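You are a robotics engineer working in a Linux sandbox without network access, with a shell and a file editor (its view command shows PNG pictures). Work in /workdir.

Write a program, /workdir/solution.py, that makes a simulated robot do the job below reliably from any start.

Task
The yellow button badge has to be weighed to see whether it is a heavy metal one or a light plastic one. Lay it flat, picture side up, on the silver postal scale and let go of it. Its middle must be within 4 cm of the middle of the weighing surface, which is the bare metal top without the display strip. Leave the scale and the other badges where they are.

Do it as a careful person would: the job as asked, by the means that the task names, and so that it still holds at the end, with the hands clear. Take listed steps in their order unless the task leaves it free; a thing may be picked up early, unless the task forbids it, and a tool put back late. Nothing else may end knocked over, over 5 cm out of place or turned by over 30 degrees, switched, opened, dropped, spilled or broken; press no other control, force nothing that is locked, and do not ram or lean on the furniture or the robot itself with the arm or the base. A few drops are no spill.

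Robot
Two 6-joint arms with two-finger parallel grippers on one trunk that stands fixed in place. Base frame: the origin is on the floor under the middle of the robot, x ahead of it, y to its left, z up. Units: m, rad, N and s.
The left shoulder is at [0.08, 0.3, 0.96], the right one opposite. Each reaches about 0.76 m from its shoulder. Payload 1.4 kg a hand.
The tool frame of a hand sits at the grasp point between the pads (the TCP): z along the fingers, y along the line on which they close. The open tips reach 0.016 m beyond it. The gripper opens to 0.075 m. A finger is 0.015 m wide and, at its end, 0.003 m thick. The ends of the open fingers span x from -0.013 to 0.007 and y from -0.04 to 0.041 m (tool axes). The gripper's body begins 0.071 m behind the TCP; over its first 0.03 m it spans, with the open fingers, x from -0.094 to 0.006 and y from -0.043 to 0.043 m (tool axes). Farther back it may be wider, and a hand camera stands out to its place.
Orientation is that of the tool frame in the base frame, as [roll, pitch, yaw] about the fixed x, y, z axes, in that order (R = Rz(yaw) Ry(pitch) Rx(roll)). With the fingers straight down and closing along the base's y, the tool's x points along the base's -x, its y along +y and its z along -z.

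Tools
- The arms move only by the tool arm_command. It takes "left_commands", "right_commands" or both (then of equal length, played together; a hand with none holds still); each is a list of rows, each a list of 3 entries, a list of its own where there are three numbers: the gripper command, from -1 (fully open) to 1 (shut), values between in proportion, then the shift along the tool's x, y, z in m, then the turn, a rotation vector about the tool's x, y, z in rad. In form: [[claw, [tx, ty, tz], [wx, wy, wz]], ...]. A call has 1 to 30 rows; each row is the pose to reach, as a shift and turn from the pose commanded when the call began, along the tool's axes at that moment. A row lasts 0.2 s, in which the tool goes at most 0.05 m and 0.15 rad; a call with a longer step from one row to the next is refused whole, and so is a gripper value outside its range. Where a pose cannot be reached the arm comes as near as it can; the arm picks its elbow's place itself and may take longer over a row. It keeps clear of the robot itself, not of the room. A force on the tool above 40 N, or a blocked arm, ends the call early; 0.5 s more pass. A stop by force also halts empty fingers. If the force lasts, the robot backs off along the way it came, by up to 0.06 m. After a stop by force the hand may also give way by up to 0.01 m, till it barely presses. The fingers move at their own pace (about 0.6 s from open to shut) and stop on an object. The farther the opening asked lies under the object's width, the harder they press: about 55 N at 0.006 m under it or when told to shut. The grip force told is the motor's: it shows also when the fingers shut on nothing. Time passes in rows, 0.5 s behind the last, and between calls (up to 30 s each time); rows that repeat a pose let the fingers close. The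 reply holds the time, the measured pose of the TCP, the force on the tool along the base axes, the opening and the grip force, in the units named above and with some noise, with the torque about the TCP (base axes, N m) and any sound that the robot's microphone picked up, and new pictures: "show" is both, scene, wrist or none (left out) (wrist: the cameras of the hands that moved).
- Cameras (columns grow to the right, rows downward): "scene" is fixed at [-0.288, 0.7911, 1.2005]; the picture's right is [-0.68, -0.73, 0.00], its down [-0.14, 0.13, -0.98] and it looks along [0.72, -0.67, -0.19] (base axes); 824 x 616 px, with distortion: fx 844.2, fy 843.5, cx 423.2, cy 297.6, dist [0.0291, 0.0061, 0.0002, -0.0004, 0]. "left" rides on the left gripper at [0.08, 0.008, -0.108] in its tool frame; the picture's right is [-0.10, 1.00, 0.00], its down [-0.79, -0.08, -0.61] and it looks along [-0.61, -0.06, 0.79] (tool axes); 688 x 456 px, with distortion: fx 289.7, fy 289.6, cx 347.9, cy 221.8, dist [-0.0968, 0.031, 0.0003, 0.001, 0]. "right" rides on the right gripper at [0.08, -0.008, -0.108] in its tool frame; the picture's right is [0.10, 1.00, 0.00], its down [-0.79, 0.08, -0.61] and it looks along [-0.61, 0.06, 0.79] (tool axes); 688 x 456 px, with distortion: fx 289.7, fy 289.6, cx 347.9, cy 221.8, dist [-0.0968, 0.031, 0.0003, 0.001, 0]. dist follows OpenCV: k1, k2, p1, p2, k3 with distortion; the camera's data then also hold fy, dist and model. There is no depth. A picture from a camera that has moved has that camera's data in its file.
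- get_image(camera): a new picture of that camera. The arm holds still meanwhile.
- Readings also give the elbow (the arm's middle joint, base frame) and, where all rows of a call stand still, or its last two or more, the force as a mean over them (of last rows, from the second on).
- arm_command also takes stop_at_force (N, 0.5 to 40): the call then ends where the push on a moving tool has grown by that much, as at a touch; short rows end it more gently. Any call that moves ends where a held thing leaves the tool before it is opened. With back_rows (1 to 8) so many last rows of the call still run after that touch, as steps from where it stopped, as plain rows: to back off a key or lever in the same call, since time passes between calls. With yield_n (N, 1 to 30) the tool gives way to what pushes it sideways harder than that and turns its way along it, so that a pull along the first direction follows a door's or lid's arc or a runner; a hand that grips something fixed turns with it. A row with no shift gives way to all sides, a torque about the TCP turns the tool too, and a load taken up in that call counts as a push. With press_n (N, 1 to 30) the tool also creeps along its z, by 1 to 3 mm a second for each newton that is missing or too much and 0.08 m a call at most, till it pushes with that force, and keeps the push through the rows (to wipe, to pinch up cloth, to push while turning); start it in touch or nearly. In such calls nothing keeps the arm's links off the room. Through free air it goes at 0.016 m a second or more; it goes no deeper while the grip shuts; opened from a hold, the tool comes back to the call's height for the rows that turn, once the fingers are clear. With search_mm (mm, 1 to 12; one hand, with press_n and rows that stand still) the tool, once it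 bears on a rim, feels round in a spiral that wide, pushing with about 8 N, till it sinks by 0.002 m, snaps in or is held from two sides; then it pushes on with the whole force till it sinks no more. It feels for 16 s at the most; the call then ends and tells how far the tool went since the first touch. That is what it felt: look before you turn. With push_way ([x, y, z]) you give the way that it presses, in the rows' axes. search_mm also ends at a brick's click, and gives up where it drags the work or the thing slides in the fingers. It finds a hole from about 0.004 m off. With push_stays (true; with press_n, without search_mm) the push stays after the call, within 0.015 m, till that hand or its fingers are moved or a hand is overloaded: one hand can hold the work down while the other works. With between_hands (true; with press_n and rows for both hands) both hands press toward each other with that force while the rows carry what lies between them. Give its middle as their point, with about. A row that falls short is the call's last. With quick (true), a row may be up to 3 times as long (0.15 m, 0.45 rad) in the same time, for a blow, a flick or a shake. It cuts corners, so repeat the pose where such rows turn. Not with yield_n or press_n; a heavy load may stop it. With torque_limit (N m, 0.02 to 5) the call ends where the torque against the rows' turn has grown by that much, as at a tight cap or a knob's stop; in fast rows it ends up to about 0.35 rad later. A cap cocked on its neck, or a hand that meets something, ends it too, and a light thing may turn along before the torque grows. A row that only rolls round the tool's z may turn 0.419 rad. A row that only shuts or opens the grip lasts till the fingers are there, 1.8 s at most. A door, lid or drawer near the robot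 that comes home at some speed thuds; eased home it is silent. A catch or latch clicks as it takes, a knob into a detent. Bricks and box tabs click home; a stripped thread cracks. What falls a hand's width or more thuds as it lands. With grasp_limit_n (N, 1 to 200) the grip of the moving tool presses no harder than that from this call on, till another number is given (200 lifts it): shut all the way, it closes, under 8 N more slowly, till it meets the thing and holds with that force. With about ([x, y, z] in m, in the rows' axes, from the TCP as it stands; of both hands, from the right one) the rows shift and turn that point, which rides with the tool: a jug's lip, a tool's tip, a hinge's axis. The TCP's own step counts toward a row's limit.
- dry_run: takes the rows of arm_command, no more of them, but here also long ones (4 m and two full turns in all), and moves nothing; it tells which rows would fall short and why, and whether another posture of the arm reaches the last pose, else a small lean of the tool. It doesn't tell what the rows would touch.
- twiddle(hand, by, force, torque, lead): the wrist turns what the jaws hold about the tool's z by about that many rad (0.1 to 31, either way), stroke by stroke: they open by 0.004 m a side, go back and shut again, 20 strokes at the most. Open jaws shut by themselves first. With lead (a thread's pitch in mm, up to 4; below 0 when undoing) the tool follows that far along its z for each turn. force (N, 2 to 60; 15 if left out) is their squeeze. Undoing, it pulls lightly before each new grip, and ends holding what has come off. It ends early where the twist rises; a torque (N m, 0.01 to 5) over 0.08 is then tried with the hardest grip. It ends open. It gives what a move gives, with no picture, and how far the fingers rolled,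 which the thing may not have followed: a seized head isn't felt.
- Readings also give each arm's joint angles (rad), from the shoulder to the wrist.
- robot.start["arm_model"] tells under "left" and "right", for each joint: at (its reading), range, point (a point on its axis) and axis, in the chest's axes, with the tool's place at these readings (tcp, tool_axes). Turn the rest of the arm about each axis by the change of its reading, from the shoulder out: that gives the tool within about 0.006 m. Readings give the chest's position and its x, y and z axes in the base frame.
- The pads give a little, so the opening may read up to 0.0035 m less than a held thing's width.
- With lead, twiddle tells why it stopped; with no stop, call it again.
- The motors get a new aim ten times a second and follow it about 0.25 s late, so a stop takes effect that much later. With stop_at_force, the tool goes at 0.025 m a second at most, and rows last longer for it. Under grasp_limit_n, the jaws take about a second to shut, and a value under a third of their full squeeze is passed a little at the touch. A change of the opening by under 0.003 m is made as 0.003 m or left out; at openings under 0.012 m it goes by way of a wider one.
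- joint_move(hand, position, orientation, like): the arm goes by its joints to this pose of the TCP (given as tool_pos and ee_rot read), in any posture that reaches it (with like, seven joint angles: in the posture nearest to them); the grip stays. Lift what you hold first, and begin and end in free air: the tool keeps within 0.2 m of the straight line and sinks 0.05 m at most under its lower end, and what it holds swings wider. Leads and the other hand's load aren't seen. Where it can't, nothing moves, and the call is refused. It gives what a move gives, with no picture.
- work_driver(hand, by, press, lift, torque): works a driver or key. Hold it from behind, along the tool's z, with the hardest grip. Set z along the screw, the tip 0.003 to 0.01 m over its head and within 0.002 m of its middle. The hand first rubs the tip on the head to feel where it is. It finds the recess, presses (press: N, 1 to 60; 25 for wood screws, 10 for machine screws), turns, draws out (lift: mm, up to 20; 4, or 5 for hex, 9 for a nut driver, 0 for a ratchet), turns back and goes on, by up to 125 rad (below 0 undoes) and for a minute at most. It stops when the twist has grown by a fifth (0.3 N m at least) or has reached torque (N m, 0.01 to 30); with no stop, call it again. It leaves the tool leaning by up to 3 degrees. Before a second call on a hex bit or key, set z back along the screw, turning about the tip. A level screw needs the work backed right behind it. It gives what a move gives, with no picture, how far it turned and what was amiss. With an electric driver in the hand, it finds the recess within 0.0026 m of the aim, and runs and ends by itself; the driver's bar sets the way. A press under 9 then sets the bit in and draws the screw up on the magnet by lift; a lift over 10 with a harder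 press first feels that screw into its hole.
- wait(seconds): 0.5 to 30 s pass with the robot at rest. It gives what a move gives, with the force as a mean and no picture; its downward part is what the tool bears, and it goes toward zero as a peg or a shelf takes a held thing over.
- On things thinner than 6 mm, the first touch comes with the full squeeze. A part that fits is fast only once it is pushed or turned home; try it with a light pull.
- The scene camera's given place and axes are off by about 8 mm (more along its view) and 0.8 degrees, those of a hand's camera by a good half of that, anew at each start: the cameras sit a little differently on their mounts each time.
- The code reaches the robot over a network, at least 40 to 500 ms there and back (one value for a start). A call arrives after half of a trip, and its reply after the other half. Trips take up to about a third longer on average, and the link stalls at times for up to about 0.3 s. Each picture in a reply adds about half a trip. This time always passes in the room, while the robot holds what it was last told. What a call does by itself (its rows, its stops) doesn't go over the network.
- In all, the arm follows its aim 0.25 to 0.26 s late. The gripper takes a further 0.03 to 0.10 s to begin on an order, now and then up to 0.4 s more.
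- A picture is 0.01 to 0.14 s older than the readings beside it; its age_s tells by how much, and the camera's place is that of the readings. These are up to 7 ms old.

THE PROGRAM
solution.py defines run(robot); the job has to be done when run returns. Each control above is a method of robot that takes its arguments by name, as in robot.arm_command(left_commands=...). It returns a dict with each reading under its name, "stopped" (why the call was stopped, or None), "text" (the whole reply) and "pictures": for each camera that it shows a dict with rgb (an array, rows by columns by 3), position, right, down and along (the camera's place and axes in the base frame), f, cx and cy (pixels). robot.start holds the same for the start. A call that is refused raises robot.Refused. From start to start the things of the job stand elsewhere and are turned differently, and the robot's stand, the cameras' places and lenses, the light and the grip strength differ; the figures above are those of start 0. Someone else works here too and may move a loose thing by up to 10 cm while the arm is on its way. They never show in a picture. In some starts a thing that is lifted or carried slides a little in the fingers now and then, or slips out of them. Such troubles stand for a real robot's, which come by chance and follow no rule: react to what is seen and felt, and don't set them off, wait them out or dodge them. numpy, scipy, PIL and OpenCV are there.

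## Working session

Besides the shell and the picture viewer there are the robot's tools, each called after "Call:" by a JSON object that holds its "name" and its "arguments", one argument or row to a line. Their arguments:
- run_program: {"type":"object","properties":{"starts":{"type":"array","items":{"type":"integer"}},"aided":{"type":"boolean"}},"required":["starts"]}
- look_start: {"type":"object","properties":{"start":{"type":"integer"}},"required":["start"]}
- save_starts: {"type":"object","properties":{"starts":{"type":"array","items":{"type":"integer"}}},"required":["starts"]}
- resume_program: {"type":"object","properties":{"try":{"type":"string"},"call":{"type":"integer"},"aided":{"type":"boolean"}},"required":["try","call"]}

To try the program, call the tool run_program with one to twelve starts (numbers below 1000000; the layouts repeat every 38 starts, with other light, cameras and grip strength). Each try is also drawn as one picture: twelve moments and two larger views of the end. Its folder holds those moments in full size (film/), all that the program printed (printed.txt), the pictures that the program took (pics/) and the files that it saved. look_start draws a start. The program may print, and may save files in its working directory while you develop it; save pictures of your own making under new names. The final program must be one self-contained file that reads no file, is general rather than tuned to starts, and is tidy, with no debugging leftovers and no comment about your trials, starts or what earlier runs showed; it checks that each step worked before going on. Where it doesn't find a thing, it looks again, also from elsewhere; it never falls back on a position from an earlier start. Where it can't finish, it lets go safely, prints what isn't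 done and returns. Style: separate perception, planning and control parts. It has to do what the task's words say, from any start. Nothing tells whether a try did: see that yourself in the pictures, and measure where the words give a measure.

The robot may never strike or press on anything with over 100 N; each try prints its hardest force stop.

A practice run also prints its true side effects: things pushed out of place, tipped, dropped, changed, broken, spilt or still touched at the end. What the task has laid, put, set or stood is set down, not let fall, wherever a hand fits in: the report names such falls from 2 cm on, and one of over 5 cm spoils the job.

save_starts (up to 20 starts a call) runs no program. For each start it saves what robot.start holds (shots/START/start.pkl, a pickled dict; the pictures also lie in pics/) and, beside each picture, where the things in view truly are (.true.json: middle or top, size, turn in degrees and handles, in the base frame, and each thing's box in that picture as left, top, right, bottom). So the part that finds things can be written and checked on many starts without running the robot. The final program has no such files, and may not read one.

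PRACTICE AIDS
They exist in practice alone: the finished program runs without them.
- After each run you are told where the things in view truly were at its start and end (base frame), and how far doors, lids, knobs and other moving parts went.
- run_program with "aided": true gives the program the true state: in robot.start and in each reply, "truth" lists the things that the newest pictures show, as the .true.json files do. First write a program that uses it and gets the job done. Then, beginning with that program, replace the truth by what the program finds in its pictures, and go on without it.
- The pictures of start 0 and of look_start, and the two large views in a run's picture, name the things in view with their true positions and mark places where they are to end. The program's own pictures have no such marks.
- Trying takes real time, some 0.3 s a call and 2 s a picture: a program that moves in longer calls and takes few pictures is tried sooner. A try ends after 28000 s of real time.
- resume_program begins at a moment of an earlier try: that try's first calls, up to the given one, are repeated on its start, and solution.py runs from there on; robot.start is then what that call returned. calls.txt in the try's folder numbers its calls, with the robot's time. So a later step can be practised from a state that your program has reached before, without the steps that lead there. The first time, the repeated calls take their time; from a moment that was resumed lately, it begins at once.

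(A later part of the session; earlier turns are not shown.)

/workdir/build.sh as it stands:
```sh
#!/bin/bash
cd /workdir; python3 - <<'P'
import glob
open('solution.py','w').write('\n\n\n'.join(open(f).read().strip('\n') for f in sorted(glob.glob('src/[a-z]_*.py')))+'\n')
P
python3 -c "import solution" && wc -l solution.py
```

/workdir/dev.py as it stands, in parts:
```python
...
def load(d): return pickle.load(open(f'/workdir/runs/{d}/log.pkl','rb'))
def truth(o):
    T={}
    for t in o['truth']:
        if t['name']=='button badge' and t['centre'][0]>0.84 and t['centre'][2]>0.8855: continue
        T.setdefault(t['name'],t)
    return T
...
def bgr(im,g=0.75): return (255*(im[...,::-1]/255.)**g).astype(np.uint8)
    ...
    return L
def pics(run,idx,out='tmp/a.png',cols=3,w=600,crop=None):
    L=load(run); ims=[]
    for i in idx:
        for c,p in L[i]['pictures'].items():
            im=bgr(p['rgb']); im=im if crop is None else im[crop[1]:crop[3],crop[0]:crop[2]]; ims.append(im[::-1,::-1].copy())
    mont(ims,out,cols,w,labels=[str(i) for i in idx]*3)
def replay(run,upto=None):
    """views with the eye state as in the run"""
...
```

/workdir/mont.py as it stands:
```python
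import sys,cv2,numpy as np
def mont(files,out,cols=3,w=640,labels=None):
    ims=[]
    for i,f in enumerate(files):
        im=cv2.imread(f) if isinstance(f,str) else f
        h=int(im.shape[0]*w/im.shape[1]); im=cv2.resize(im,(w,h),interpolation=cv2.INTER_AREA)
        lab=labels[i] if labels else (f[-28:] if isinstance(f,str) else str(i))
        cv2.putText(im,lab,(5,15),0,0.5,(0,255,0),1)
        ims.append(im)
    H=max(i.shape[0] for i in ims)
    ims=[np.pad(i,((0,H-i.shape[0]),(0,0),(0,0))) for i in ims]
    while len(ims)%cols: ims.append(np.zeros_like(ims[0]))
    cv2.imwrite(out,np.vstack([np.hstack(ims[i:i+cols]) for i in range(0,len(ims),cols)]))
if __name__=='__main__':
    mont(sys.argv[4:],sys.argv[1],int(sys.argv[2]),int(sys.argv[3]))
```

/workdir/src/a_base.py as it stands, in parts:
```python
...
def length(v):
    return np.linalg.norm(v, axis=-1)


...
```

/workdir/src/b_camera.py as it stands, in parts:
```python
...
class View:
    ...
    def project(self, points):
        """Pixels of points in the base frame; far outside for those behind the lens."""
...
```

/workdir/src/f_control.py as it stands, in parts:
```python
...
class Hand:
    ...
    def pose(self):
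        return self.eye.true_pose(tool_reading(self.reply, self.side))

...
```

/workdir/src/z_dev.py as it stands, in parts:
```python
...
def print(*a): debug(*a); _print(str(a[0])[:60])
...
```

Call:
{"name": "run_program", "arguments": {
  "starts": [1,5,7,10,11,12,13,16],
  "aided": true
}}

```text
start 1: the program ran to its end; ended at 714 s after 343 calls; force stops 0; side effects: badge doesn't lie flat; picture: runs/014_start1/film.png
truly, at the start (base frame, m): button badge middle [0.497, 0.185, 0.883], turned -44.0 degrees; postal scale pan top [0.552, -0.119, 0.898], turned 90.0 degrees; rubber stamp middle [0.62, 0.201, 0.919], turned -90.0 degrees; postal scale middle [0.57, -0.119, 0.889], turned 90.0 degrees; postal scale tare button middle [0.656, -0.064, 0.899], slid to -0.0 (shut 0.0, open 0.002); band shirt middle [0.771, -0.475, 0.885], its own corners [[0.653, -0.335, 0.882], [0.882, -0.334, 0.882], [0.723, -0.421, 0.883], [0.818, -0.421, 0.885]], 33% lying open
truly, at the end (base frame, m): button badge middle [0.526, -0.016, 0.892], turned -61.0 degrees; postal scale pan top [0.552, -0.119, 0.898], turned 90.0 degrees; badge blank middle [0.55, 0.32, 0.883], turned 100.0 degrees; badge blank middle [0.55, 0.375, 0.883], turned 50.0 degrees; badge blank middle [0.55, 0.43, 0.883], turned 0.0 degrees; rubber stamp middle [0.62, 0.201, 0.919], turned -90.0 degrees; postal scale middle [0.57, -0.119, 0.889], turned 90.0 degrees; postal scale tare button middle [0.656, -0.064, 0.899], slid to -0.0 (shut 0.0, open 0.002)
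truly, parts that move: postal scale tare button slides from 0 (shut) to 2 (open) mm: -0 at the start, -0 to -0 on the way, -0 at the end; badge press lever turns from -62 (shut) to 0 (open) degrees: -62 at the start, -62 to -62 on the way, -62 at the end; open disc mailer flap turns from 0 (shut) to 115 (open) degrees: 105 at the start, 105 to 105 on the way, 105 at the end
Looking again: dropped on purpose
Looking again: the badge is not where it was
Looking again: the badge is not where it was
Looking again: the badge is not where it was
Looking again: the badge is not where it was
Looking again: the badge is not where it was
Looking again: the badge is not where it was
Looking again: the badge is not where it was
Looking again: the badge is not where it was
Looking again: the badge is not where it was
Looking again: the badge is not where it was
Looking again: the badge is not where it was
Not done: the yellow badge could not be brought onto the pan

start 5: the program ran to its end; ended at 148 s after 85 calls; force stops 0; side effects: badge doesn't lie flat; picture: runs/014_start5/film.png
truly, at the start (base frame, m): button badge middle [0.511, 0.281, 0.883], turned -117.0 degrees; postal scale pan top [0.552, 0.034, 0.898], turned 90.0 degrees; badge blank middle [0.55, 0.48, 0.883], turned 0.0 degrees; badge blank middle [0.55, 0.425, 0.883], turned 50.0 degrees; badge blank middle [0.55, 0.37, 0.883], turned 100.0 degrees; postal scale middle [0.57, 0.034, 0.889], turned 90.0 degrees; band shirt middle [0.771, -0.425, 0.885], its own corners [[0.653, -0.285, 0.882], [0.882, -0.284, 0.882], [0.723, -0.371, 0.883], [0.818, -0.371, 0.885]], 33% lying open; open disc mailer middle [0.59, -0.67, 0.888], turned -90.0 degrees; rubber stamp middle [0.62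, 0.354, 0.919], turned -90.0 degrees
truly, at the end (base frame, m): button badge middle [0.54, 0.135, 0.892], turned -139.0 degrees; postal scale pan top [0.552, 0.034, 0.898], turned 90.0 degrees; badge blank middle [0.55, 0.37, 0.883], turned 100.0 degrees; rubber stamp middle [0.62, 0.354, 0.919], turned -90.0 degrees; badge blank middle [0.55, 0.425, 0.883], turned 50.0 degrees; badge blank middle [0.55, 0.48, 0.883], turned 0.0 degrees; postal scale middle [0.57, 0.034, 0.889], turned 90.0 degrees; postal scale tare button middle [0.656, 0.089, 0.899], slid to -0.0 (shut 0.0, open 0.002); band shirt middle [0.771, -0.425, 0.885], its own corners [[0.653, -0.285, 0.882], [0.882, -0.284, 0.882], [0.723, -0.371, 0.883], [0.818, -0.371, 0.885]], 33% lying open
truly, parts that move: postal scale tare button slides from 0 (shut) to 2 (open) mm: -0 at the start, -0 to -0 on the way, -0 at the end; badge press lever turns from -62 (shut) to 0 (open) degrees: -62 at the start, -62 to -62 on the way, -62 at the end; open disc mailer flap turns from 0 (shut) to 115 (open) degrees: 105 at the start, 105 to 105 on the way, 105 at the end
Looking again: dropped on purpose
Not done: the yellow badge or the scale was not found.

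start 7: the program ran to its end; ended at 195 s after 132 calls; force stops 0; side effects: none; picture: runs/014_start7/film.png
truly, at the start (base frame, m): button badge middle [0.558, 0.37, 0.883], turned -172.0 degrees; postal scale pan top [0.552, 0.126, 0.898], turned 90.0 degrees; badge blank middle [0.55, 0.53, 0.883], turned 0.0 degrees; badge blank middle [0.55, 0.475, 0.883], turned 50.0 degrees; open disc mailer middle [0.59, -0.62, 0.888], turned -90.0 degrees; band shirt middle [0.771, -0.375, 0.885], its own corners [[0.653, -0.235, 0.882], [0.882, -0.234, 0.882], [0.723, -0.321, 0.883], [0.818, -0.321, 0.885]], 33% lying open; badge blank middle [0.55, 0.42, 0.883], turned 100.0 degrees; rubber stamp middle [0.62, 0.446, 0.919], turned -90.0 degrees; open disc mailer flap middle [0.692, -0.62, 0.978], turned to 105.0 degrees (shut 0.0, open 115.0)
truly, at the end (base frame, m): button badge middle [0.554, 0.125, 0.901], turned -65.0 degrees; postal scale pan top [0.552, 0.126, 0.898], turned 90.0 degrees; badge blank middle [0.55, 0.42, 0.883], turned 100.0 degrees; badge blank middle [0.55, 0.475, 0.883], turned 50.0 degrees; postal scale middle [0.57, 0.126, 0.889], turned 90.0 degrees; rubber stamp middle [0.62, 0.446, 0.919], turned -90.0 degrees; badge blank middle [0.55, 0.53, 0.883], turned 0.0 degrees; postal scale tare button middle [0.656, 0.181, 0.899], slid to -0.0 (shut 0.0, open 0.002)
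truly, parts that move: open disc mailer flap turns from 0 (shut) to 115 (open) degrees: 105 at the start, 105 to 105 on the way, 105 at the end; postal scale tare button slides from 0 (shut) to 2 (open) mm: -0 at the start, -0 to -0 on the way, -0 at the end; badge press lever turns from -62 (shut) to 0 (open) degrees: -62 at the start, -62 to -62 on the way, -62 at the end
Looking again: dropped on purpose
Done: the yellow badge lies on the scale.

start 10: the program ran to its end; ended at 232 s after 139 calls; force stops 0; side effects: none; picture: runs/014_start10/film.png
truly, at the start (base frame, m): button badge middle [0.535, 0.22, 0.883], turned -178.0 degrees; postal scale pan top [0.552, -0.005, 0.898], turned 90.0 degrees; badge blank middle [0.55, 0.37, 0.883], turned 100.0 degrees; badge blank middle [0.55, 0.425, 0.883], turned 50.0 degrees; rubber stamp middle [0.62, 0.315, 0.919], turned -90.0 degrees; badge blank middle [0.55, 0.48, 0.883], turned 0.0 degrees; postal scale middle [0.57, -0.005, 0.889], turned 90.0 degrees; postal scale tare button middle [0.656, 0.05, 0.899], slid to -0.0 (shut 0.0, open 0.002); band shirt middle [0.771, -0.425, 0.885], its own corners [[0.653, -0.285, 0.882], [0.882, -0.284, 0.882], [0.723, -0.371, 0.883], [0.818, -0.371, 0.885]], 33% lying open; open disc mailer middle [0.59, -0.67, 0.888], turned -90.0 degrees
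truly, at the end (base frame, m): button badge middle [0.551, -0.002, 0.901], turned -132.0 degrees; postal scale pan top [0.552, -0.005, 0.898], turned 90.0 degrees; badge blank middle [0.55, 0.37, 0.883], turned 100.0 degrees; badge blank middle [0.55, 0.425, 0.883], turned 50.0 degrees; rubber stamp middle [0.62, 0.315, 0.919], turned -90.0 degrees; badge blank middle [0.55, 0.48, 0.883], turned 0.0 degrees; postal scale middle [0.57, -0.005, 0.889], turned 90.0 degrees; postal scale tare button middle [0.656, 0.05, 0.899], slid to -0.0 (shut 0.0, open 0.002)
truly, parts that move: postal scale tare button slides from 0 (shut) to 2 (open) mm: -0 at the start, -0 to -0 on the way, -0 at the end
Looking again: dropped on purpose
Done: the yellow badge lies on the scale.

start 11: the program ran to its end; ended at 151 s after 85 calls; force stops 0; side effects: badge doesn't lie flat; picture: runs/014_start11/film.png
truly, at the start (base frame, m): button badge middle [0.524, 0.077, 0.883], turned 171.0 degrees; postal scale pan top [0.51, -0.15, 0.898], turned 90.0 degrees; badge blank middle [0.55, 0.32, 0.883], turned 100.0 degrees; badge blank middle [0.55, 0.375, 0.883], turned 50.0 degrees; badge blank middle [0.55, 0.43, 0.883], turned 0.0 degrees; postal scale middle [0.528, -0.15, 0.889], turned 90.0 degrees; rubber stamp middle [0.578, 0.17, 0.919], turned -90.0 degrees; postal scale tare button middle [0.614, -0.095, 0.899], slid to -0.0 (shut 0.0, open 0.002); band shirt middle [0.771, -0.475, 0.885], its own corners [[0.653, -0.335, 0.882], [0.882, -0.334, 0.882], [0.723, -0.421, 0.883], [0.818, -0.421, 0.885]], 33% lying open
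truly, at the end (base frame, m): button badge middle [0.515, -0.049, 0.892], turned 167.0 degrees; postal scale pan top [0.51, -0.15, 0.898], turned 90.0 degrees; badge blank middle [0.55, 0.32, 0.883], turned 100.0 degrees; postal scale middle [0.528, -0.15, 0.889], turned 90.0 degrees; rubber stamp middle [0.578, 0.17, 0.919], turned -90.0 degrees; badge blank middle [0.55, 0.375, 0.883], turned 50.0 degrees; badge blank middle [0.55, 0.43, 0.883], turned 0.0 degrees; postal scale tare button middle [0.614, -0.095, 0.899], slid to -0.0 (shut 0.0, open 0.002); band shirt middle [0.771, -0.475, 0.885], its own corners [[0.653, -0.335, 0.882], [0.882, -0.334, 0.882], [0.723, -0.421, 0.883], [0.818, -0.421, 0.885]], 33% lying open
truly, parts that move: postal scale tare button slides from 0 (shut) to 2 (open) mm: -0 at the start, -0 to -0 on the way, -0 at the end; badge press lever turns from -62 (shut) to 0 (open) degrees: -62 at the start, -62 to -62 on the way, -62 at the end; open disc mailer flap turns from 0 (shut) to 115 (open) degrees: 105 at the start, 105 to 105 on the way, 105 at the end
Looking again: dropped on purpose
Not done: the yellow badge or the scale was not found.

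start 12: the program ran to its end; ended at 152 s after 97 calls; force stops 0; side effects: none; picture: runs/014_start12/film.png
truly, at the start (base frame, m): button badge middle [0.609, 0.23, 0.883], turned 136.0 degrees; postal scale pan top [0.552, 0.003, 0.898], turned 90.0 degrees; badge blank middle [0.55, 0.37, 0.883], turned 100.0 degrees; badge blank middle [0.55, 0.425, 0.883], turned 50.0 degrees; rubber stamp middle [0.62, 0.323, 0.919], turned -90.0 degrees; badge blank middle [0.55, 0.48, 0.883], turned 0.0 degrees; postal scale middle [0.57, 0.003, 0.889], turned 90.0 degrees; postal scale tare button middle [0.656, 0.058, 0.899], slid to -0.0 (shut 0.0, open 0.002); band shirt middle [0.771, -0.425, 0.885], its own corners [[0.653, -0.285, 0.882], [0.882, -0.284, 0.882], [0.723, -0.371, 0.883], [0.818, -0.371, 0.885]], 33% lying open; open disc mailer middle [0.59, -0.67, 0.888], turned -90.0 degrees
truly, at the end (base frame, m): button badge middle [0.551, 0.01, 0.901], turned 98.0 degrees; postal scale pan top [0.552, 0.003, 0.898], turned 90.0 degrees; badge blank middle [0.55, 0.37, 0.883], turned 100.0 degrees; badge blank middle [0.55, 0.425, 0.883], turned 50.0 degrees; rubber stamp middle [0.62, 0.323, 0.919], turned -90.0 degrees; badge blank middle [0.55, 0.48, 0.883], turned 0.0 degrees; postal scale middle [0.57, 0.003, 0.889], turned 90.0 degrees; postal scale tare button middle [0.656, 0.058, 0.899], slid to -0.0 (shut 0.0, open 0.002)
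truly, parts that move: postal scale tare button slides from 0 (shut) to 2 (open) mm: -0 at the start, -0 to -0 on the way, -0 at the end
Looking again: the badge is not where it was
Done: the yellow badge lies on the scale.

start 13: the program ran to its end; ended at 492 s after 252 calls; force stops 0; side effects: badge doesn't lie flat; picture: runs/014_start13/film.png
truly, at the start (base frame, m): button badge middle [0.596, 0.216, 0.883], turned -7.0 degrees; postal scale pan top [0.552, 0.023, 0.898], turned 90.0 degrees; badge blank middle [0.55, 0.37, 0.883], turned 100.0 degrees; badge blank middle [0.55, 0.425, 0.883], turned 50.0 degrees; rubber stamp middle [0.62, 0.343, 0.919], turned -90.0 degrees; badge blank middle [0.55, 0.48, 0.883], turned 0.0 degrees; postal scale middle [0.57, 0.023, 0.889], turned 90.0 degrees; postal scale tare button middle [0.656, 0.078, 0.899], slid to -0.0 (shut 0.0, open 0.002); band shirt middle [0.771, -0.425, 0.885], its own corners [[0.653, -0.285, 0.882], [0.882, -0.284, 0.882], [0.723, -0.371, 0.883], [0.818, -0.371, 0.885]], 33% lying open; open disc mailer middle [0.59, -0.67, 0.888], turned -90.0 degrees
truly, at the end (base frame, m): button badge middle [0.576, 0.124, 0.892], turned -8.0 degrees; postal scale pan top [0.552, 0.023, 0.898], turned 90.0 degrees; badge blank middle [0.55, 0.37, 0.883], turned 100.0 degrees; badge blank middle [0.55, 0.425, 0.883], turned 50.0 degrees; rubber stamp middle [0.62, 0.343, 0.919], turned -90.0 degrees; badge blank middle [0.55, 0.48, 0.883], turned 0.0 degrees; postal scale middle [0.57, 0.023, 0.889], turned 90.0 degrees; postal scale tare button middle [0.656, 0.078, 0.899], slid to -0.0 (shut 0.0, open 0.002)
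truly, parts that move: postal scale tare button slides from 0 (shut) to 2 (open) mm: -0 at the start, -0 to -0 on the way, -0 at the end; badge press lever turns from -62 (shut) to 0 (open) degrees: -62 at the start, -62 to -62 on the way, -62 at the end; open disc mailer flap turns from 0 (shut) to 115 (open) degrees: 105 at the start, 105 to 105 on the way, 105 at the end
Looking again: dropped on purpose
Looking again: the badge is not where it was
Looking again: the badge is not where it was
Looking again: the badge is not where it was
Looking again: the badge is not where it was
Looking again: the badge is not where it was
Looking again: the badge is not where it was
Looking again: the badge is not where it was
Looking again: the badge is not where it was
Looking again: the badge is not where it was
Looking again: the badge is not where it was
Looking again: the badge is not where it was
Not done: the yellow badge could not be brought onto the pan

start 16: the program ran to its end; ended at 783 s after 405 calls; force stops 0; side effects: badge doesn't lie flat; picture: runs/014_start16/film.png
truly, at the start (base frame, m): button badge middle [0.616, 0.087, 0.883], turned 113.0 degrees; postal scale pan top [0.552, -0.129, 0.898], turned 90.0 degrees; badge blank middle [0.55, 0.37, 0.883], turned 100.0 degrees; badge blank middle [0.55, 0.425, 0.883], turned 50.0 degrees; badge blank middle [0.55, 0.48, 0.883], turned 0.0 degrees; postal scale middle [0.57, -0.129, 0.889], turned 90.0 degrees; rubber stamp middle [0.62, 0.191, 0.919], turned -90.0 degrees; postal scale tare button middle [0.656, -0.074, 0.899], slid to -0.0 (shut 0.0, open 0.002); band shirt middle [0.771, -0.425, 0.885], its own corners [[0.653, -0.285, 0.882], [0.882, -0.284, 0.882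], [0.723, -0.371, 0.883], [0.818, -0.371, 0.885]], 33% lying open; open disc mailer middle [0.59, -0.67, 0.888], turned -90.0 degrees
truly, at the end (base frame, m): button badge middle [0.573, -0.027, 0.892], turned 110.0 degrees; postal scale pan top [0.552, -0.129, 0.898], turned 90.0 degrees; badge blank middle [0.55, 0.37, 0.883], turned 100.0 degrees; rubber stamp middle [0.62, 0.191, 0.919], turned -90.0 degrees; postal scale middle [0.57, -0.129, 0.889], turned 90.0 degrees; badge blank middle [0.55, 0.425, 0.883], turned 50.0 degrees; badge blank middle [0.55, 0.48, 0.883], turned 0.0 degrees; postal scale tare button middle [0.656, -0.074, 0.899], slid to -0.0 (shut 0.0, open 0.002); band shirt middle [0.771, -0.425, 0.885], its own corners [[0.653, -0.285, 0.882], [0.882, -0.284, 0.882], [0.723, -0.371, 0.883], [0.818, -0.371, 0.885]], 33% lying open
truly, parts that move: postal scale tare button slides from 0 (shut) to 2 (open) mm: -0 at the start, -0 to -0 on the way, -0 at the end; badge press lever turns from -62 (shut) to 0 (open) degrees: -62 at the start, -62 to -62 on the way, -62 at the end; open disc mailer flap turns from 0 (shut) to 115 (open) degrees: 105 at the start, 105 to 105 on the way, 105 at the end
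Looking again: dropped on purpose
Looking again: the badge is not where it was
Looking again: the badge is not where it was
Looking again: the badge is not where it was
Looking again: the badge is not where it was
Looking again: the badge is not where it was
Looking again: the badge is not where it was
Looking again: the badge is not where it was
Looking again: the badge is not where it was
Looking again: the badge is not where it was
Looking again: the badge is not where it was
Looking again: the badge is not where it was
Not done: the yellow badge could not be brought onto the pan
```

```bash
cd /workdir && ./build.sh; for s in 1 5 11 13 16 7 10; do echo == $s; head -c 1500 runs/014_start$s/dbg.txt | tail -n +10 | head -14; done; python - <<'E'
from dev import *
L=load('014_start1')
I=[i for i in range(1,len(L)) if 'show' in L[i]['args']]
print(I[:30])
print([t for t in L[I[12]]['truth'] if t['name']=='button badge'])
E
```

```text
1307 solution.py
== 1
off [ 1.9 -0.6  0. ]
width 36.90
leg 2 leg 0 leg -1 leg 3 leg -1 leg 0 leg 1 leg 0 DROP at 9.58
Looking again: dropped on purpose
#53 #55 #57 #59 #61 #63 scale 0.81 0.35
cand [0.6 0.2] 0.39 0.98 
badge [507.7   3.5 877.5] pan [ 550.  -116.   895.5]
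CARRY left 1.09 (0.506,0.005) r0.535 aside -20 lean 48 roll 0 spare 120 -> (0.548,-0.115) r0.641 aside 0 lean 48 roll 0 spare 21 corners 2
#65 Looking again: the badge is not where it was
#69 #71 #73 #75 #77 #79 #81 #83 #85 #87 #89 #91 scale 0.80 0.38
cand [0.6 0.2] 0.38 0.97 
badge [528.8 -17.3 877.5] pan [ 550.  -116.   895.5]
NUDGE left 1.40 (0.511,-0.039) r0.564 aside 3 lean 33 roll -30 spare 37 way [22.5 39.   0. ]
#93 Looking again: the badge is not where it was
== 5
off [-0.4  0.7  0. ]
width 36.80
leg 3 leg 1 leg -2 leg -1 leg -1 leg 1 leg -1 DROP at 8.70
Looking again: dropped on purpose
#51 #53 #55 #57 #59 #61 #63 #65 #67 #69 #71 #73 #75 #77 #79 #81 #83 #85 Not done: the yellow badge or the scale was not found.
== 11
off [0.6 0.2 0. ]
width 35.80
leg 2 leg 3 leg -1 leg 0 leg 0 leg 1 DROP at 15.05
Looking again: dropped on purpose
#51 #53 #55 #57 #59 #61 #63 #65 #67 #69 #71 #73 #75 #77 #79 #81 #83 #85 Not done: the yellow badge or the scale was not found.
== 13
off [0.7 0.2 0. ]
width 36.80
leg 6 leg 4 leg -2 leg -5 leg 1 DROP at 11.71
Looking again: dropped on purpose
#54 #56 #58 #60 #62 #64 scale 0.79 0.39
cand [0.6 0.3] 0.20 0.89 cand [0.6 0.3] 0.20 0.93 cand [0.8 0.5] 0.14 0.31 cand [0.8 0.5] 0.14 0.25 
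badge [572.6 127.3 873. ] pan [554.  20. 891.]
NUDGE left 1.64 (0.579,0.102) r0.556 aside 2 lean 33 roll 0 spare 39 way [-11.6  43.5   0. ]
#66 Looking again: the badge is not where it was
#70 #72 #74 #76 #78 #80 scale 0.78 0.39
cand [0.6 0.3] 0.17 0.37 cand [0.6 0.3] 0.17 0.44 cand [0.6 0.3] 0.19 0.78 cand [0.8 0.5] 0.13 0.37 cand [0.8 0.5] 0.13 0.32 
badge [567.6 129.8 873. ] pan [554.  20. 891.]
NUDGE left 1.65 (0.558,0.103) r0.536 aside 3 lean 24 roll -30 spare 25 way [ 0. 45.  0.]
#82 Looking again: the badge is not where it was
== 16
off [-2.2 -0.   0. ]
width 35.70
leg 3 leg 6 leg -1 leg -3 leg 1 leg 1 DROP at 2.72
Looking again: dropped on purpose
#51 #53 #55 #57 #59 #61 #63 #65 #67 #69 #71 #73 #75 #77 #79 #81 #83 #85 scale 0.64 0.42
cand [0.6 0.2] 0.21 0.69 
badge [560.7 -12.5 869. ] pan [ 558. -136.  887.]
CARRY left 1.08 (0.559,-0.011) r0.588 aside -20 lean 48 roll 0 spare 66 -> (0.556,-0.135) r0.660 aside -0 lean 54 roll 0 spare 28 corners 2
#87 Looking again: the badge is not where it was
#91 #93 #95 #97 #99 #101 scale 0.62 0.36
cand [0.6 0.2] 0.22 0.87 cand [0.8 0.5] 0.16 0.42 
badge [553.3  -7.1 869. ] pan [ 558.  -136.9  887. ]
CARRY left 1.23 (0.552,-0.006) r0.579 aside 0 lean 48 roll 0 spare 89 -> (0.557,-0.136) r0.661 aside 0 lean 51 roll 0 spare 18 corners 3
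#103 Looking again: the badge is not where it was
== 7
off [ 1.1 -0.2  0. ]
width 36.90
leg 3 leg -4 leg 0 leg -1 leg 1 leg 1 leg -1 DROP at 8.07
Looking again: dropped on purpose
#56 #58 #60 #62 #64 #66 scale 0.87 0.36
cand [0.6 0.4] 0.35 1.00 
badge [557.6 232.7 879.8] pan [550.  124.  897.8]
CARRY left 0.95 (0.557,0.235) r0.501 aside -70 lean 39 roll 0 spare 37 -> (0.548,0.125) r0.519 aside -0 lean 39 roll 0 spare 105 corners 2
#68 sight [-1.3  6.4  3. ] miss 0.26
#72 sight [-1.8  7.1  4.8] miss 0.72
#75 sight [-1.8  6.3  3.9] miss 0.51
touch [ 2.5  2.5  1.2  0.5  0.2 -5.  -5.3 -5.4 -5.9] [ 0.2 -0.3] [-0.7, 0.7, 5.2]
#86 sight [-0.8 -0.5 -1.3] miss 0.94
off [ 6.5 -0.8  0. ]
== 10
off [ 1.1 -0.1  0. ]
width 36.10
leg 0 leg 5 leg 3 leg 1 leg 1 leg -1 DROP at 15.05
Looking again: dropped on purpose
#53 #55 #57 #59 #61 #63 scale 0.85 0.39
cand [0.6 0.3] 0.30 0.97 
badge [537.8 102.1 880.7] pan [550.   -4.  898.7]
CARRY left 1.00 (0.538,0.104) r0.516 aside -70 lean 39 roll 0 spare 27 -> (0.548,-0.003) r0.575 aside 0 lean 39 roll 0 spare 52 corners 2
#65 sight [ 6.  -2.9  2.2] miss 0.21
#70 sight [ 6.2 -2.1  2.9] miss 0.12
#72 sight [ 6.1 -2.9  2. ] miss 0.49
touch [ 5.2  4.5  5.2  0.  -2.5 -3.8 -4.  -4.2 -4.4] [ 0.9 -0.5] [-5.5, 0.3, 1.1]
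#84 sight [ 5.8 -8.  -1.8] miss 0.52
off [ 4.7 -1.1  0. ]
[6, 8, 10, 12, 14, 16, 18, 24, 26, 33, 53, 55, 57, 59, 61, 63, 65, 69, 71, 73, 75, 77, 79, 81, 83, 85, 87, 89, 91, 93]
[{'name': 'button badge', 'centre': [0.526, -0.017, 0.892], 'size': [0.038, 0.038, 0.006], 'yaw': -60.0, 'tilt': 29, 'foot_top_z': [0.877, 0.907]}]
```

```bash
cd /workdir && python - <<'E'
from dev import *
ims=[]
for s,I in ((1,[53,55,57,59,61,63,65,93]),(5,[51,53,55,57,59,61,63,65]),(13,[54,56,58,60,62,64,66,82]),(16,[51,53,55,57,59,61,87,103])):
    L,V,eye=replay(f'014_start{s}',max(I))
    for i in I:
        T=truth(L[I[0]]); c=np.array(T['button badge']['centre'])
        v=V[i]; p=v.project(c).astype(int); r=int(0.05*v.focal/length(c-v.pose.place))
        im=cv2.copyMakeBorder(bgr(v.rgb),200,200,200,200,cv2.BORDER_CONSTANT)
        p=np.clip(p,-100,[780,550])
        im=im[p[1]+200-r:p[1]+200+r,p[0]+200-r:p[0]+200+r][::-1,::-1]
        ims.append(cv2.resize(im,(170,170),interpolation=cv2.INTER_CUBIC))
    print(s,T['button badge'])
mont(ims,'tmp/a.png',8,170)
E
```

```text
1 {'name': 'button badge', 'centre': [0.526, -0.017, 0.892], 'size': [0.038, 0.038, 0.006], 'yaw': -60.0, 'tilt': 29, 'foot_top_z': [0.877, 0.907]}
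5 {'name': 'button badge', 'centre': [0.54, 0.135, 0.892], 'size': [0.038, 0.038, 0.006], 'yaw': -139.0, 'tilt': 31, 'foot_top_z': [0.876, 0.908]}
13 {'name': 'button badge', 'centre': [0.576, 0.124, 0.892], 'size': [0.038, 0.038, 0.006], 'yaw': -8.0, 'tilt': 30, 'foot_top_z': [0.878, 0.906]}
16 {'name': 'button badge', 'centre': [0.573, -0.027, 0.892], 'size': [0.038, 0.038, 0.006], 'yaw': 110.0, 'tilt': 30, 'foot_top_z': [0.877, 0.906]}
```

View /workdir/tmp/a.png

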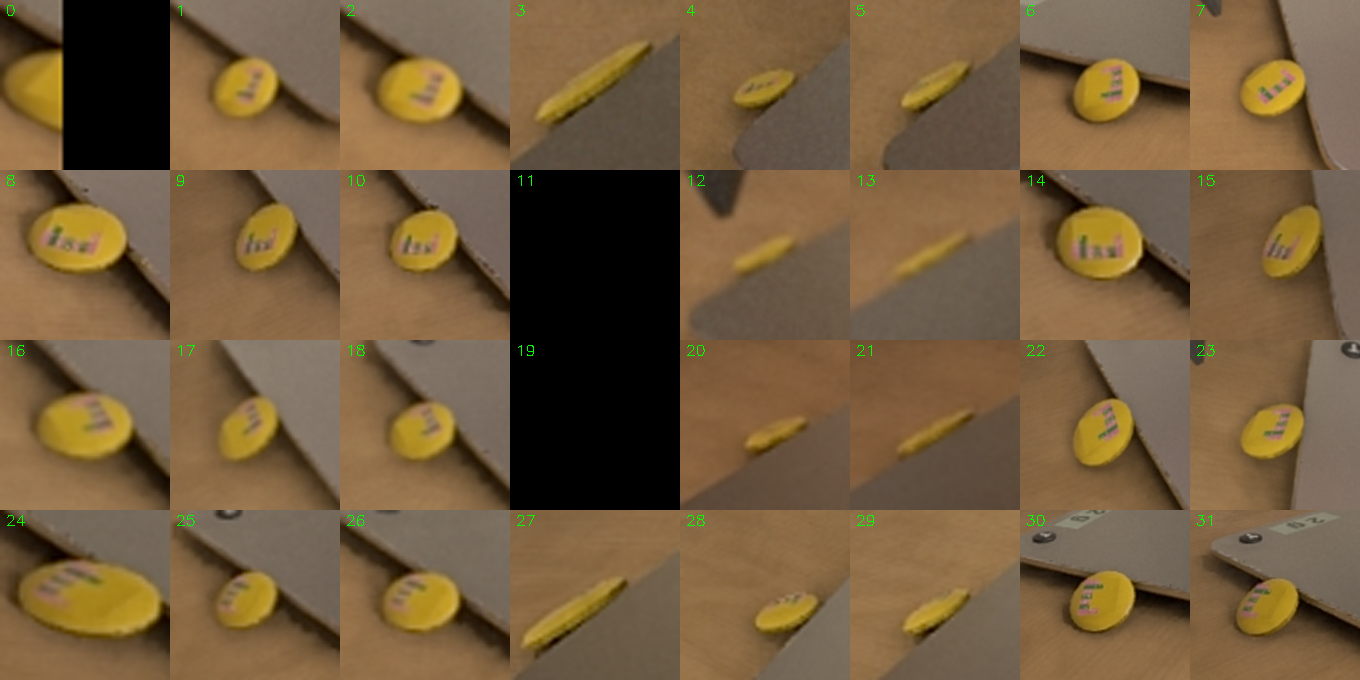

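```bash
cd /workdir && cat ed.py; cat t27.py; cat mkmaps.py; cat t21.py; python - <<'E'
from dev import *
import os
seen=set()
for d in sorted(glob.glob('runs/*/log.pkl')):
    r=d.split('/')[1]
    if r[:3] not in('004','006','010','011','013','014'): continue
    try: L=load(r)
    except Exception as e: continue
    P=[]
    for o in L:
        if 'truth' in o and o.get('pictures'):
            t=truth(o).get('button badge')
            if t and (not P or length(np.array(t['centre'])-P[-1][0])>0.03): P.append((np.array(t['centre']),o))
        if min(o['left_grip_width'],o['right_grip_width'])<0.04 and len(P)<2 and o.get('args') and max(o['left_gripper_force'],o['right_gripper_force'])<25 and max(o['left_gripper_force'],o['right_gripper_force'])>15: break
    if len(P)>1:
        a,b=P[0][0],P[1][0]
        if abs(b[2]-0.883)<0.002: print(r,a[:2]*1e3,b[:2]*1e3,'d',(b-a)[:2]*1e3,round(1e3*length(b-a)),'D',round(min(length(b[:2]-[0.06,0.3]),length(b[:2]-[0.06,-0.3])),3))
E
```

```text
def sub(path, old, new):
    s=open(path).read(); assert s.count(old)==1,(path,old[:50],s.count(old)); open(path,'w').write(s.replace(old,new))
def between(path, a, b, new):
    s=open(path).read(); i=s.index(a); j=s.index(b,i) if b else len(s); open(path,'w').write(s[:i]+new+s[j:])
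A,B,C,D,E,F,G=[f'/workdir/src/{n}.py' for n in 'a_base b_camera c_badge d_bench e_plan f_control g_job'.split()]
# planner coverage: random displaced badges
from dev import *
import dev,os,sys,time
dev.debug=lambda *a,**k:None
from multiprocessing import Pool
MODE=sys.argv[1]; N=int(sys.argv[2])
def chain(B,arms,p):
    seq=[]; B.badge=flat(p)+B.surface(p)*UP
    for k in range(6):
        m=Planner(B,arms,[]).next_move()
        if m is None: return seq+['NONE']
        seq.append(('N' if isinstance(m,Nudge) else 'C')+m.side[0]+f'{m.merit:.1f}')
        p=B.badge+m.way if isinstance(m,Nudge) else m.release.tip; B.badge=flat(p)+B.surface(p)*UP
        if length(flat(B.badge-B.pan))<.03: return seq
    return seq+['LOOP']
def job(s):
    B,arms=pickle.load(open(f'tmp/map{s}.pkl','rb')); b0=B.badge.copy(); rng=np.random.default_rng(s); out=[]
    while len(out)<N:
        if MODE=='move':
            p=b0+rng.uniform(.05,.10)*bearing(rng.uniform(0,7))
            if B.bare_at(p)<.027: continue
        else:
            p=b0+(flat(B.pan-b0))*rng.uniform(0,1)+.01*bearing(rng.uniform(0,7))
            if not(.019<B.from_scale(p)<.03 or -.03<B.from_scale(p)<-.002): continue
        t0=time.time(); out.append((s,p,min(length(flat(p)-a.base) for a in arms.values()),B.from_scale(p),chain(B,arms,p),time.time()-t0))
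    return out
S=[s for s in range(28) if os.path.exists(f'tmp/map{s}.pkl')]
with Pool(2) as p: R=sum(p.map(job,S,1),[])
pickle.dump(R,open(f'tmp/cover_{MODE}.pkl','wb'))
bad=[r for r in R if r[4][-1] in('NONE','LOOP')]
print(len(R),'bad',len(bad),'nudged',sum(any(x[0]=='N' and x!='NONE' for x in r[4]) for r in R),'weak',sum(any(x[0]=='C' and float(x[2:])<.4 for x in r[4]) for r in R),'time max',max(r[5] for r in R))
for r in bad: print(r[0],np.round(r[1][:2]*1e3),f'D {r[2]:.3f} scale {r[3]:.3f}',*r[4])
from dev import *
import dev,os
dev.debug=lambda *a,**k:None
from multiprocessing import Pool
def job(d):
    run=os.path.basename(d); L,V,eye=replay(run,16); B=map_bench(list(V.values()),None)
    for e in eye.values(): e.gradients=None
    s=int(run.split('start')[1]); pickle.dump((B,{h:ArmModel(L[0],eye[h]) for h in SIDES}),open(f'tmp/map{s}.pkl','wb'))
with Pool(2) as p: p.map(job,sorted(glob.glob('runs/009_*')+glob.glob('runs/01[01]_*')))
# per-run analysis with truth: true grasp offset, badge track, other things' moves
from dev import *
import sys,os
def badge_of(o):
    c=[t for t in o.get('truth',[]) if t['name']=='button badge' and not(t['centre'][0]>0.84)]
    return c[0] if c else None
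for d in sorted(glob.glob(f'runs/{sys.argv[1]}_start*'),key=lambda d:int(d.split('start')[1])):
    L=load(os.path.basename(d)); last=None; out=[]; seen={}
    for i,o in enumerate(L):
        if not o.get('pictures'): continue
        b=badge_of(o)
        if b and (last is None or length(np.array(b['centre'])-last)>0.003):
            last=np.array(b['centre']); out.append(f"#{i}:({last[0]:.3f},{last[1]:.3f},{last[2]:.3f}{' t'+str(b['tilt']) if b['tilt'] else ''})")
    print(d.split('/')[1],*out)
    t=open(d+'/dbg.txt').read()
    import re
    print('    ',' '.join(re.findall(r'scale 0\.\d+|off \[.*?\]|width \S+|glimpsed|\[short#\d+\]|\[stop#\d+\]|Looking again.*|NUDGE \w+ \S+|CARRY \w+ \S+|\[ .*?sound.*?\]',t)))
004_start1 [497. 185.] [512. 131.] d [ 15. -54.] 56 D 0.483
004_start2 [552. 220.] [618. 192.] d [ 66. -28.] 72 D 0.568
004_start4 [678. -12.] [748. -19.] d [70. -7.] 70 D 0.743
004_start9 [597.  58.] [523.  68.] d [-74.  10.] 75 D 0.518
010_start11 [524.  77.] [490. -16.] d [-34. -93.] 99 D 0.515
010_start4 [678. -12.] [641.  28.] d [-37.  40.] 54 D 0.642
010_start5 [511. 281.] [510. 188.] d [ -1. -93.] 93 D 0.464
010_start7 [558. 370.] [604. 344.] d [ 46. -26.] 53 D 0.546
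011_start13 [596. 216.] [510. 237.] d [-86.  21.] 89 D 0.454
011_start15 [551.  63.] [619.  19.] d [ 68. -44.] 81 D 0.626
011_start52 [522. 206.] [493. 124.] d [-29. -82.] 87 D 0.467
013_start27 [737. 185.] [688. 176.] d [-49.  -9.] 50 D 0.64
013_start4 [678. -12.] [626.   4.] d [-52.  16.] 54 D 0.639
013_start42 [678. -12.] [624.   4.] d [-54.  16.] 56 D 0.637
013_start52 [522. 206.] [493. 302.] d [-29.  96.] 100 D 0.433
013_start65 [737. 185.] [695. 163.] d [-42. -22.] 47 D 0.65
014_start12 [609. 230.] [564. 263.] d [-45.  33.] 56 D 0.505
```

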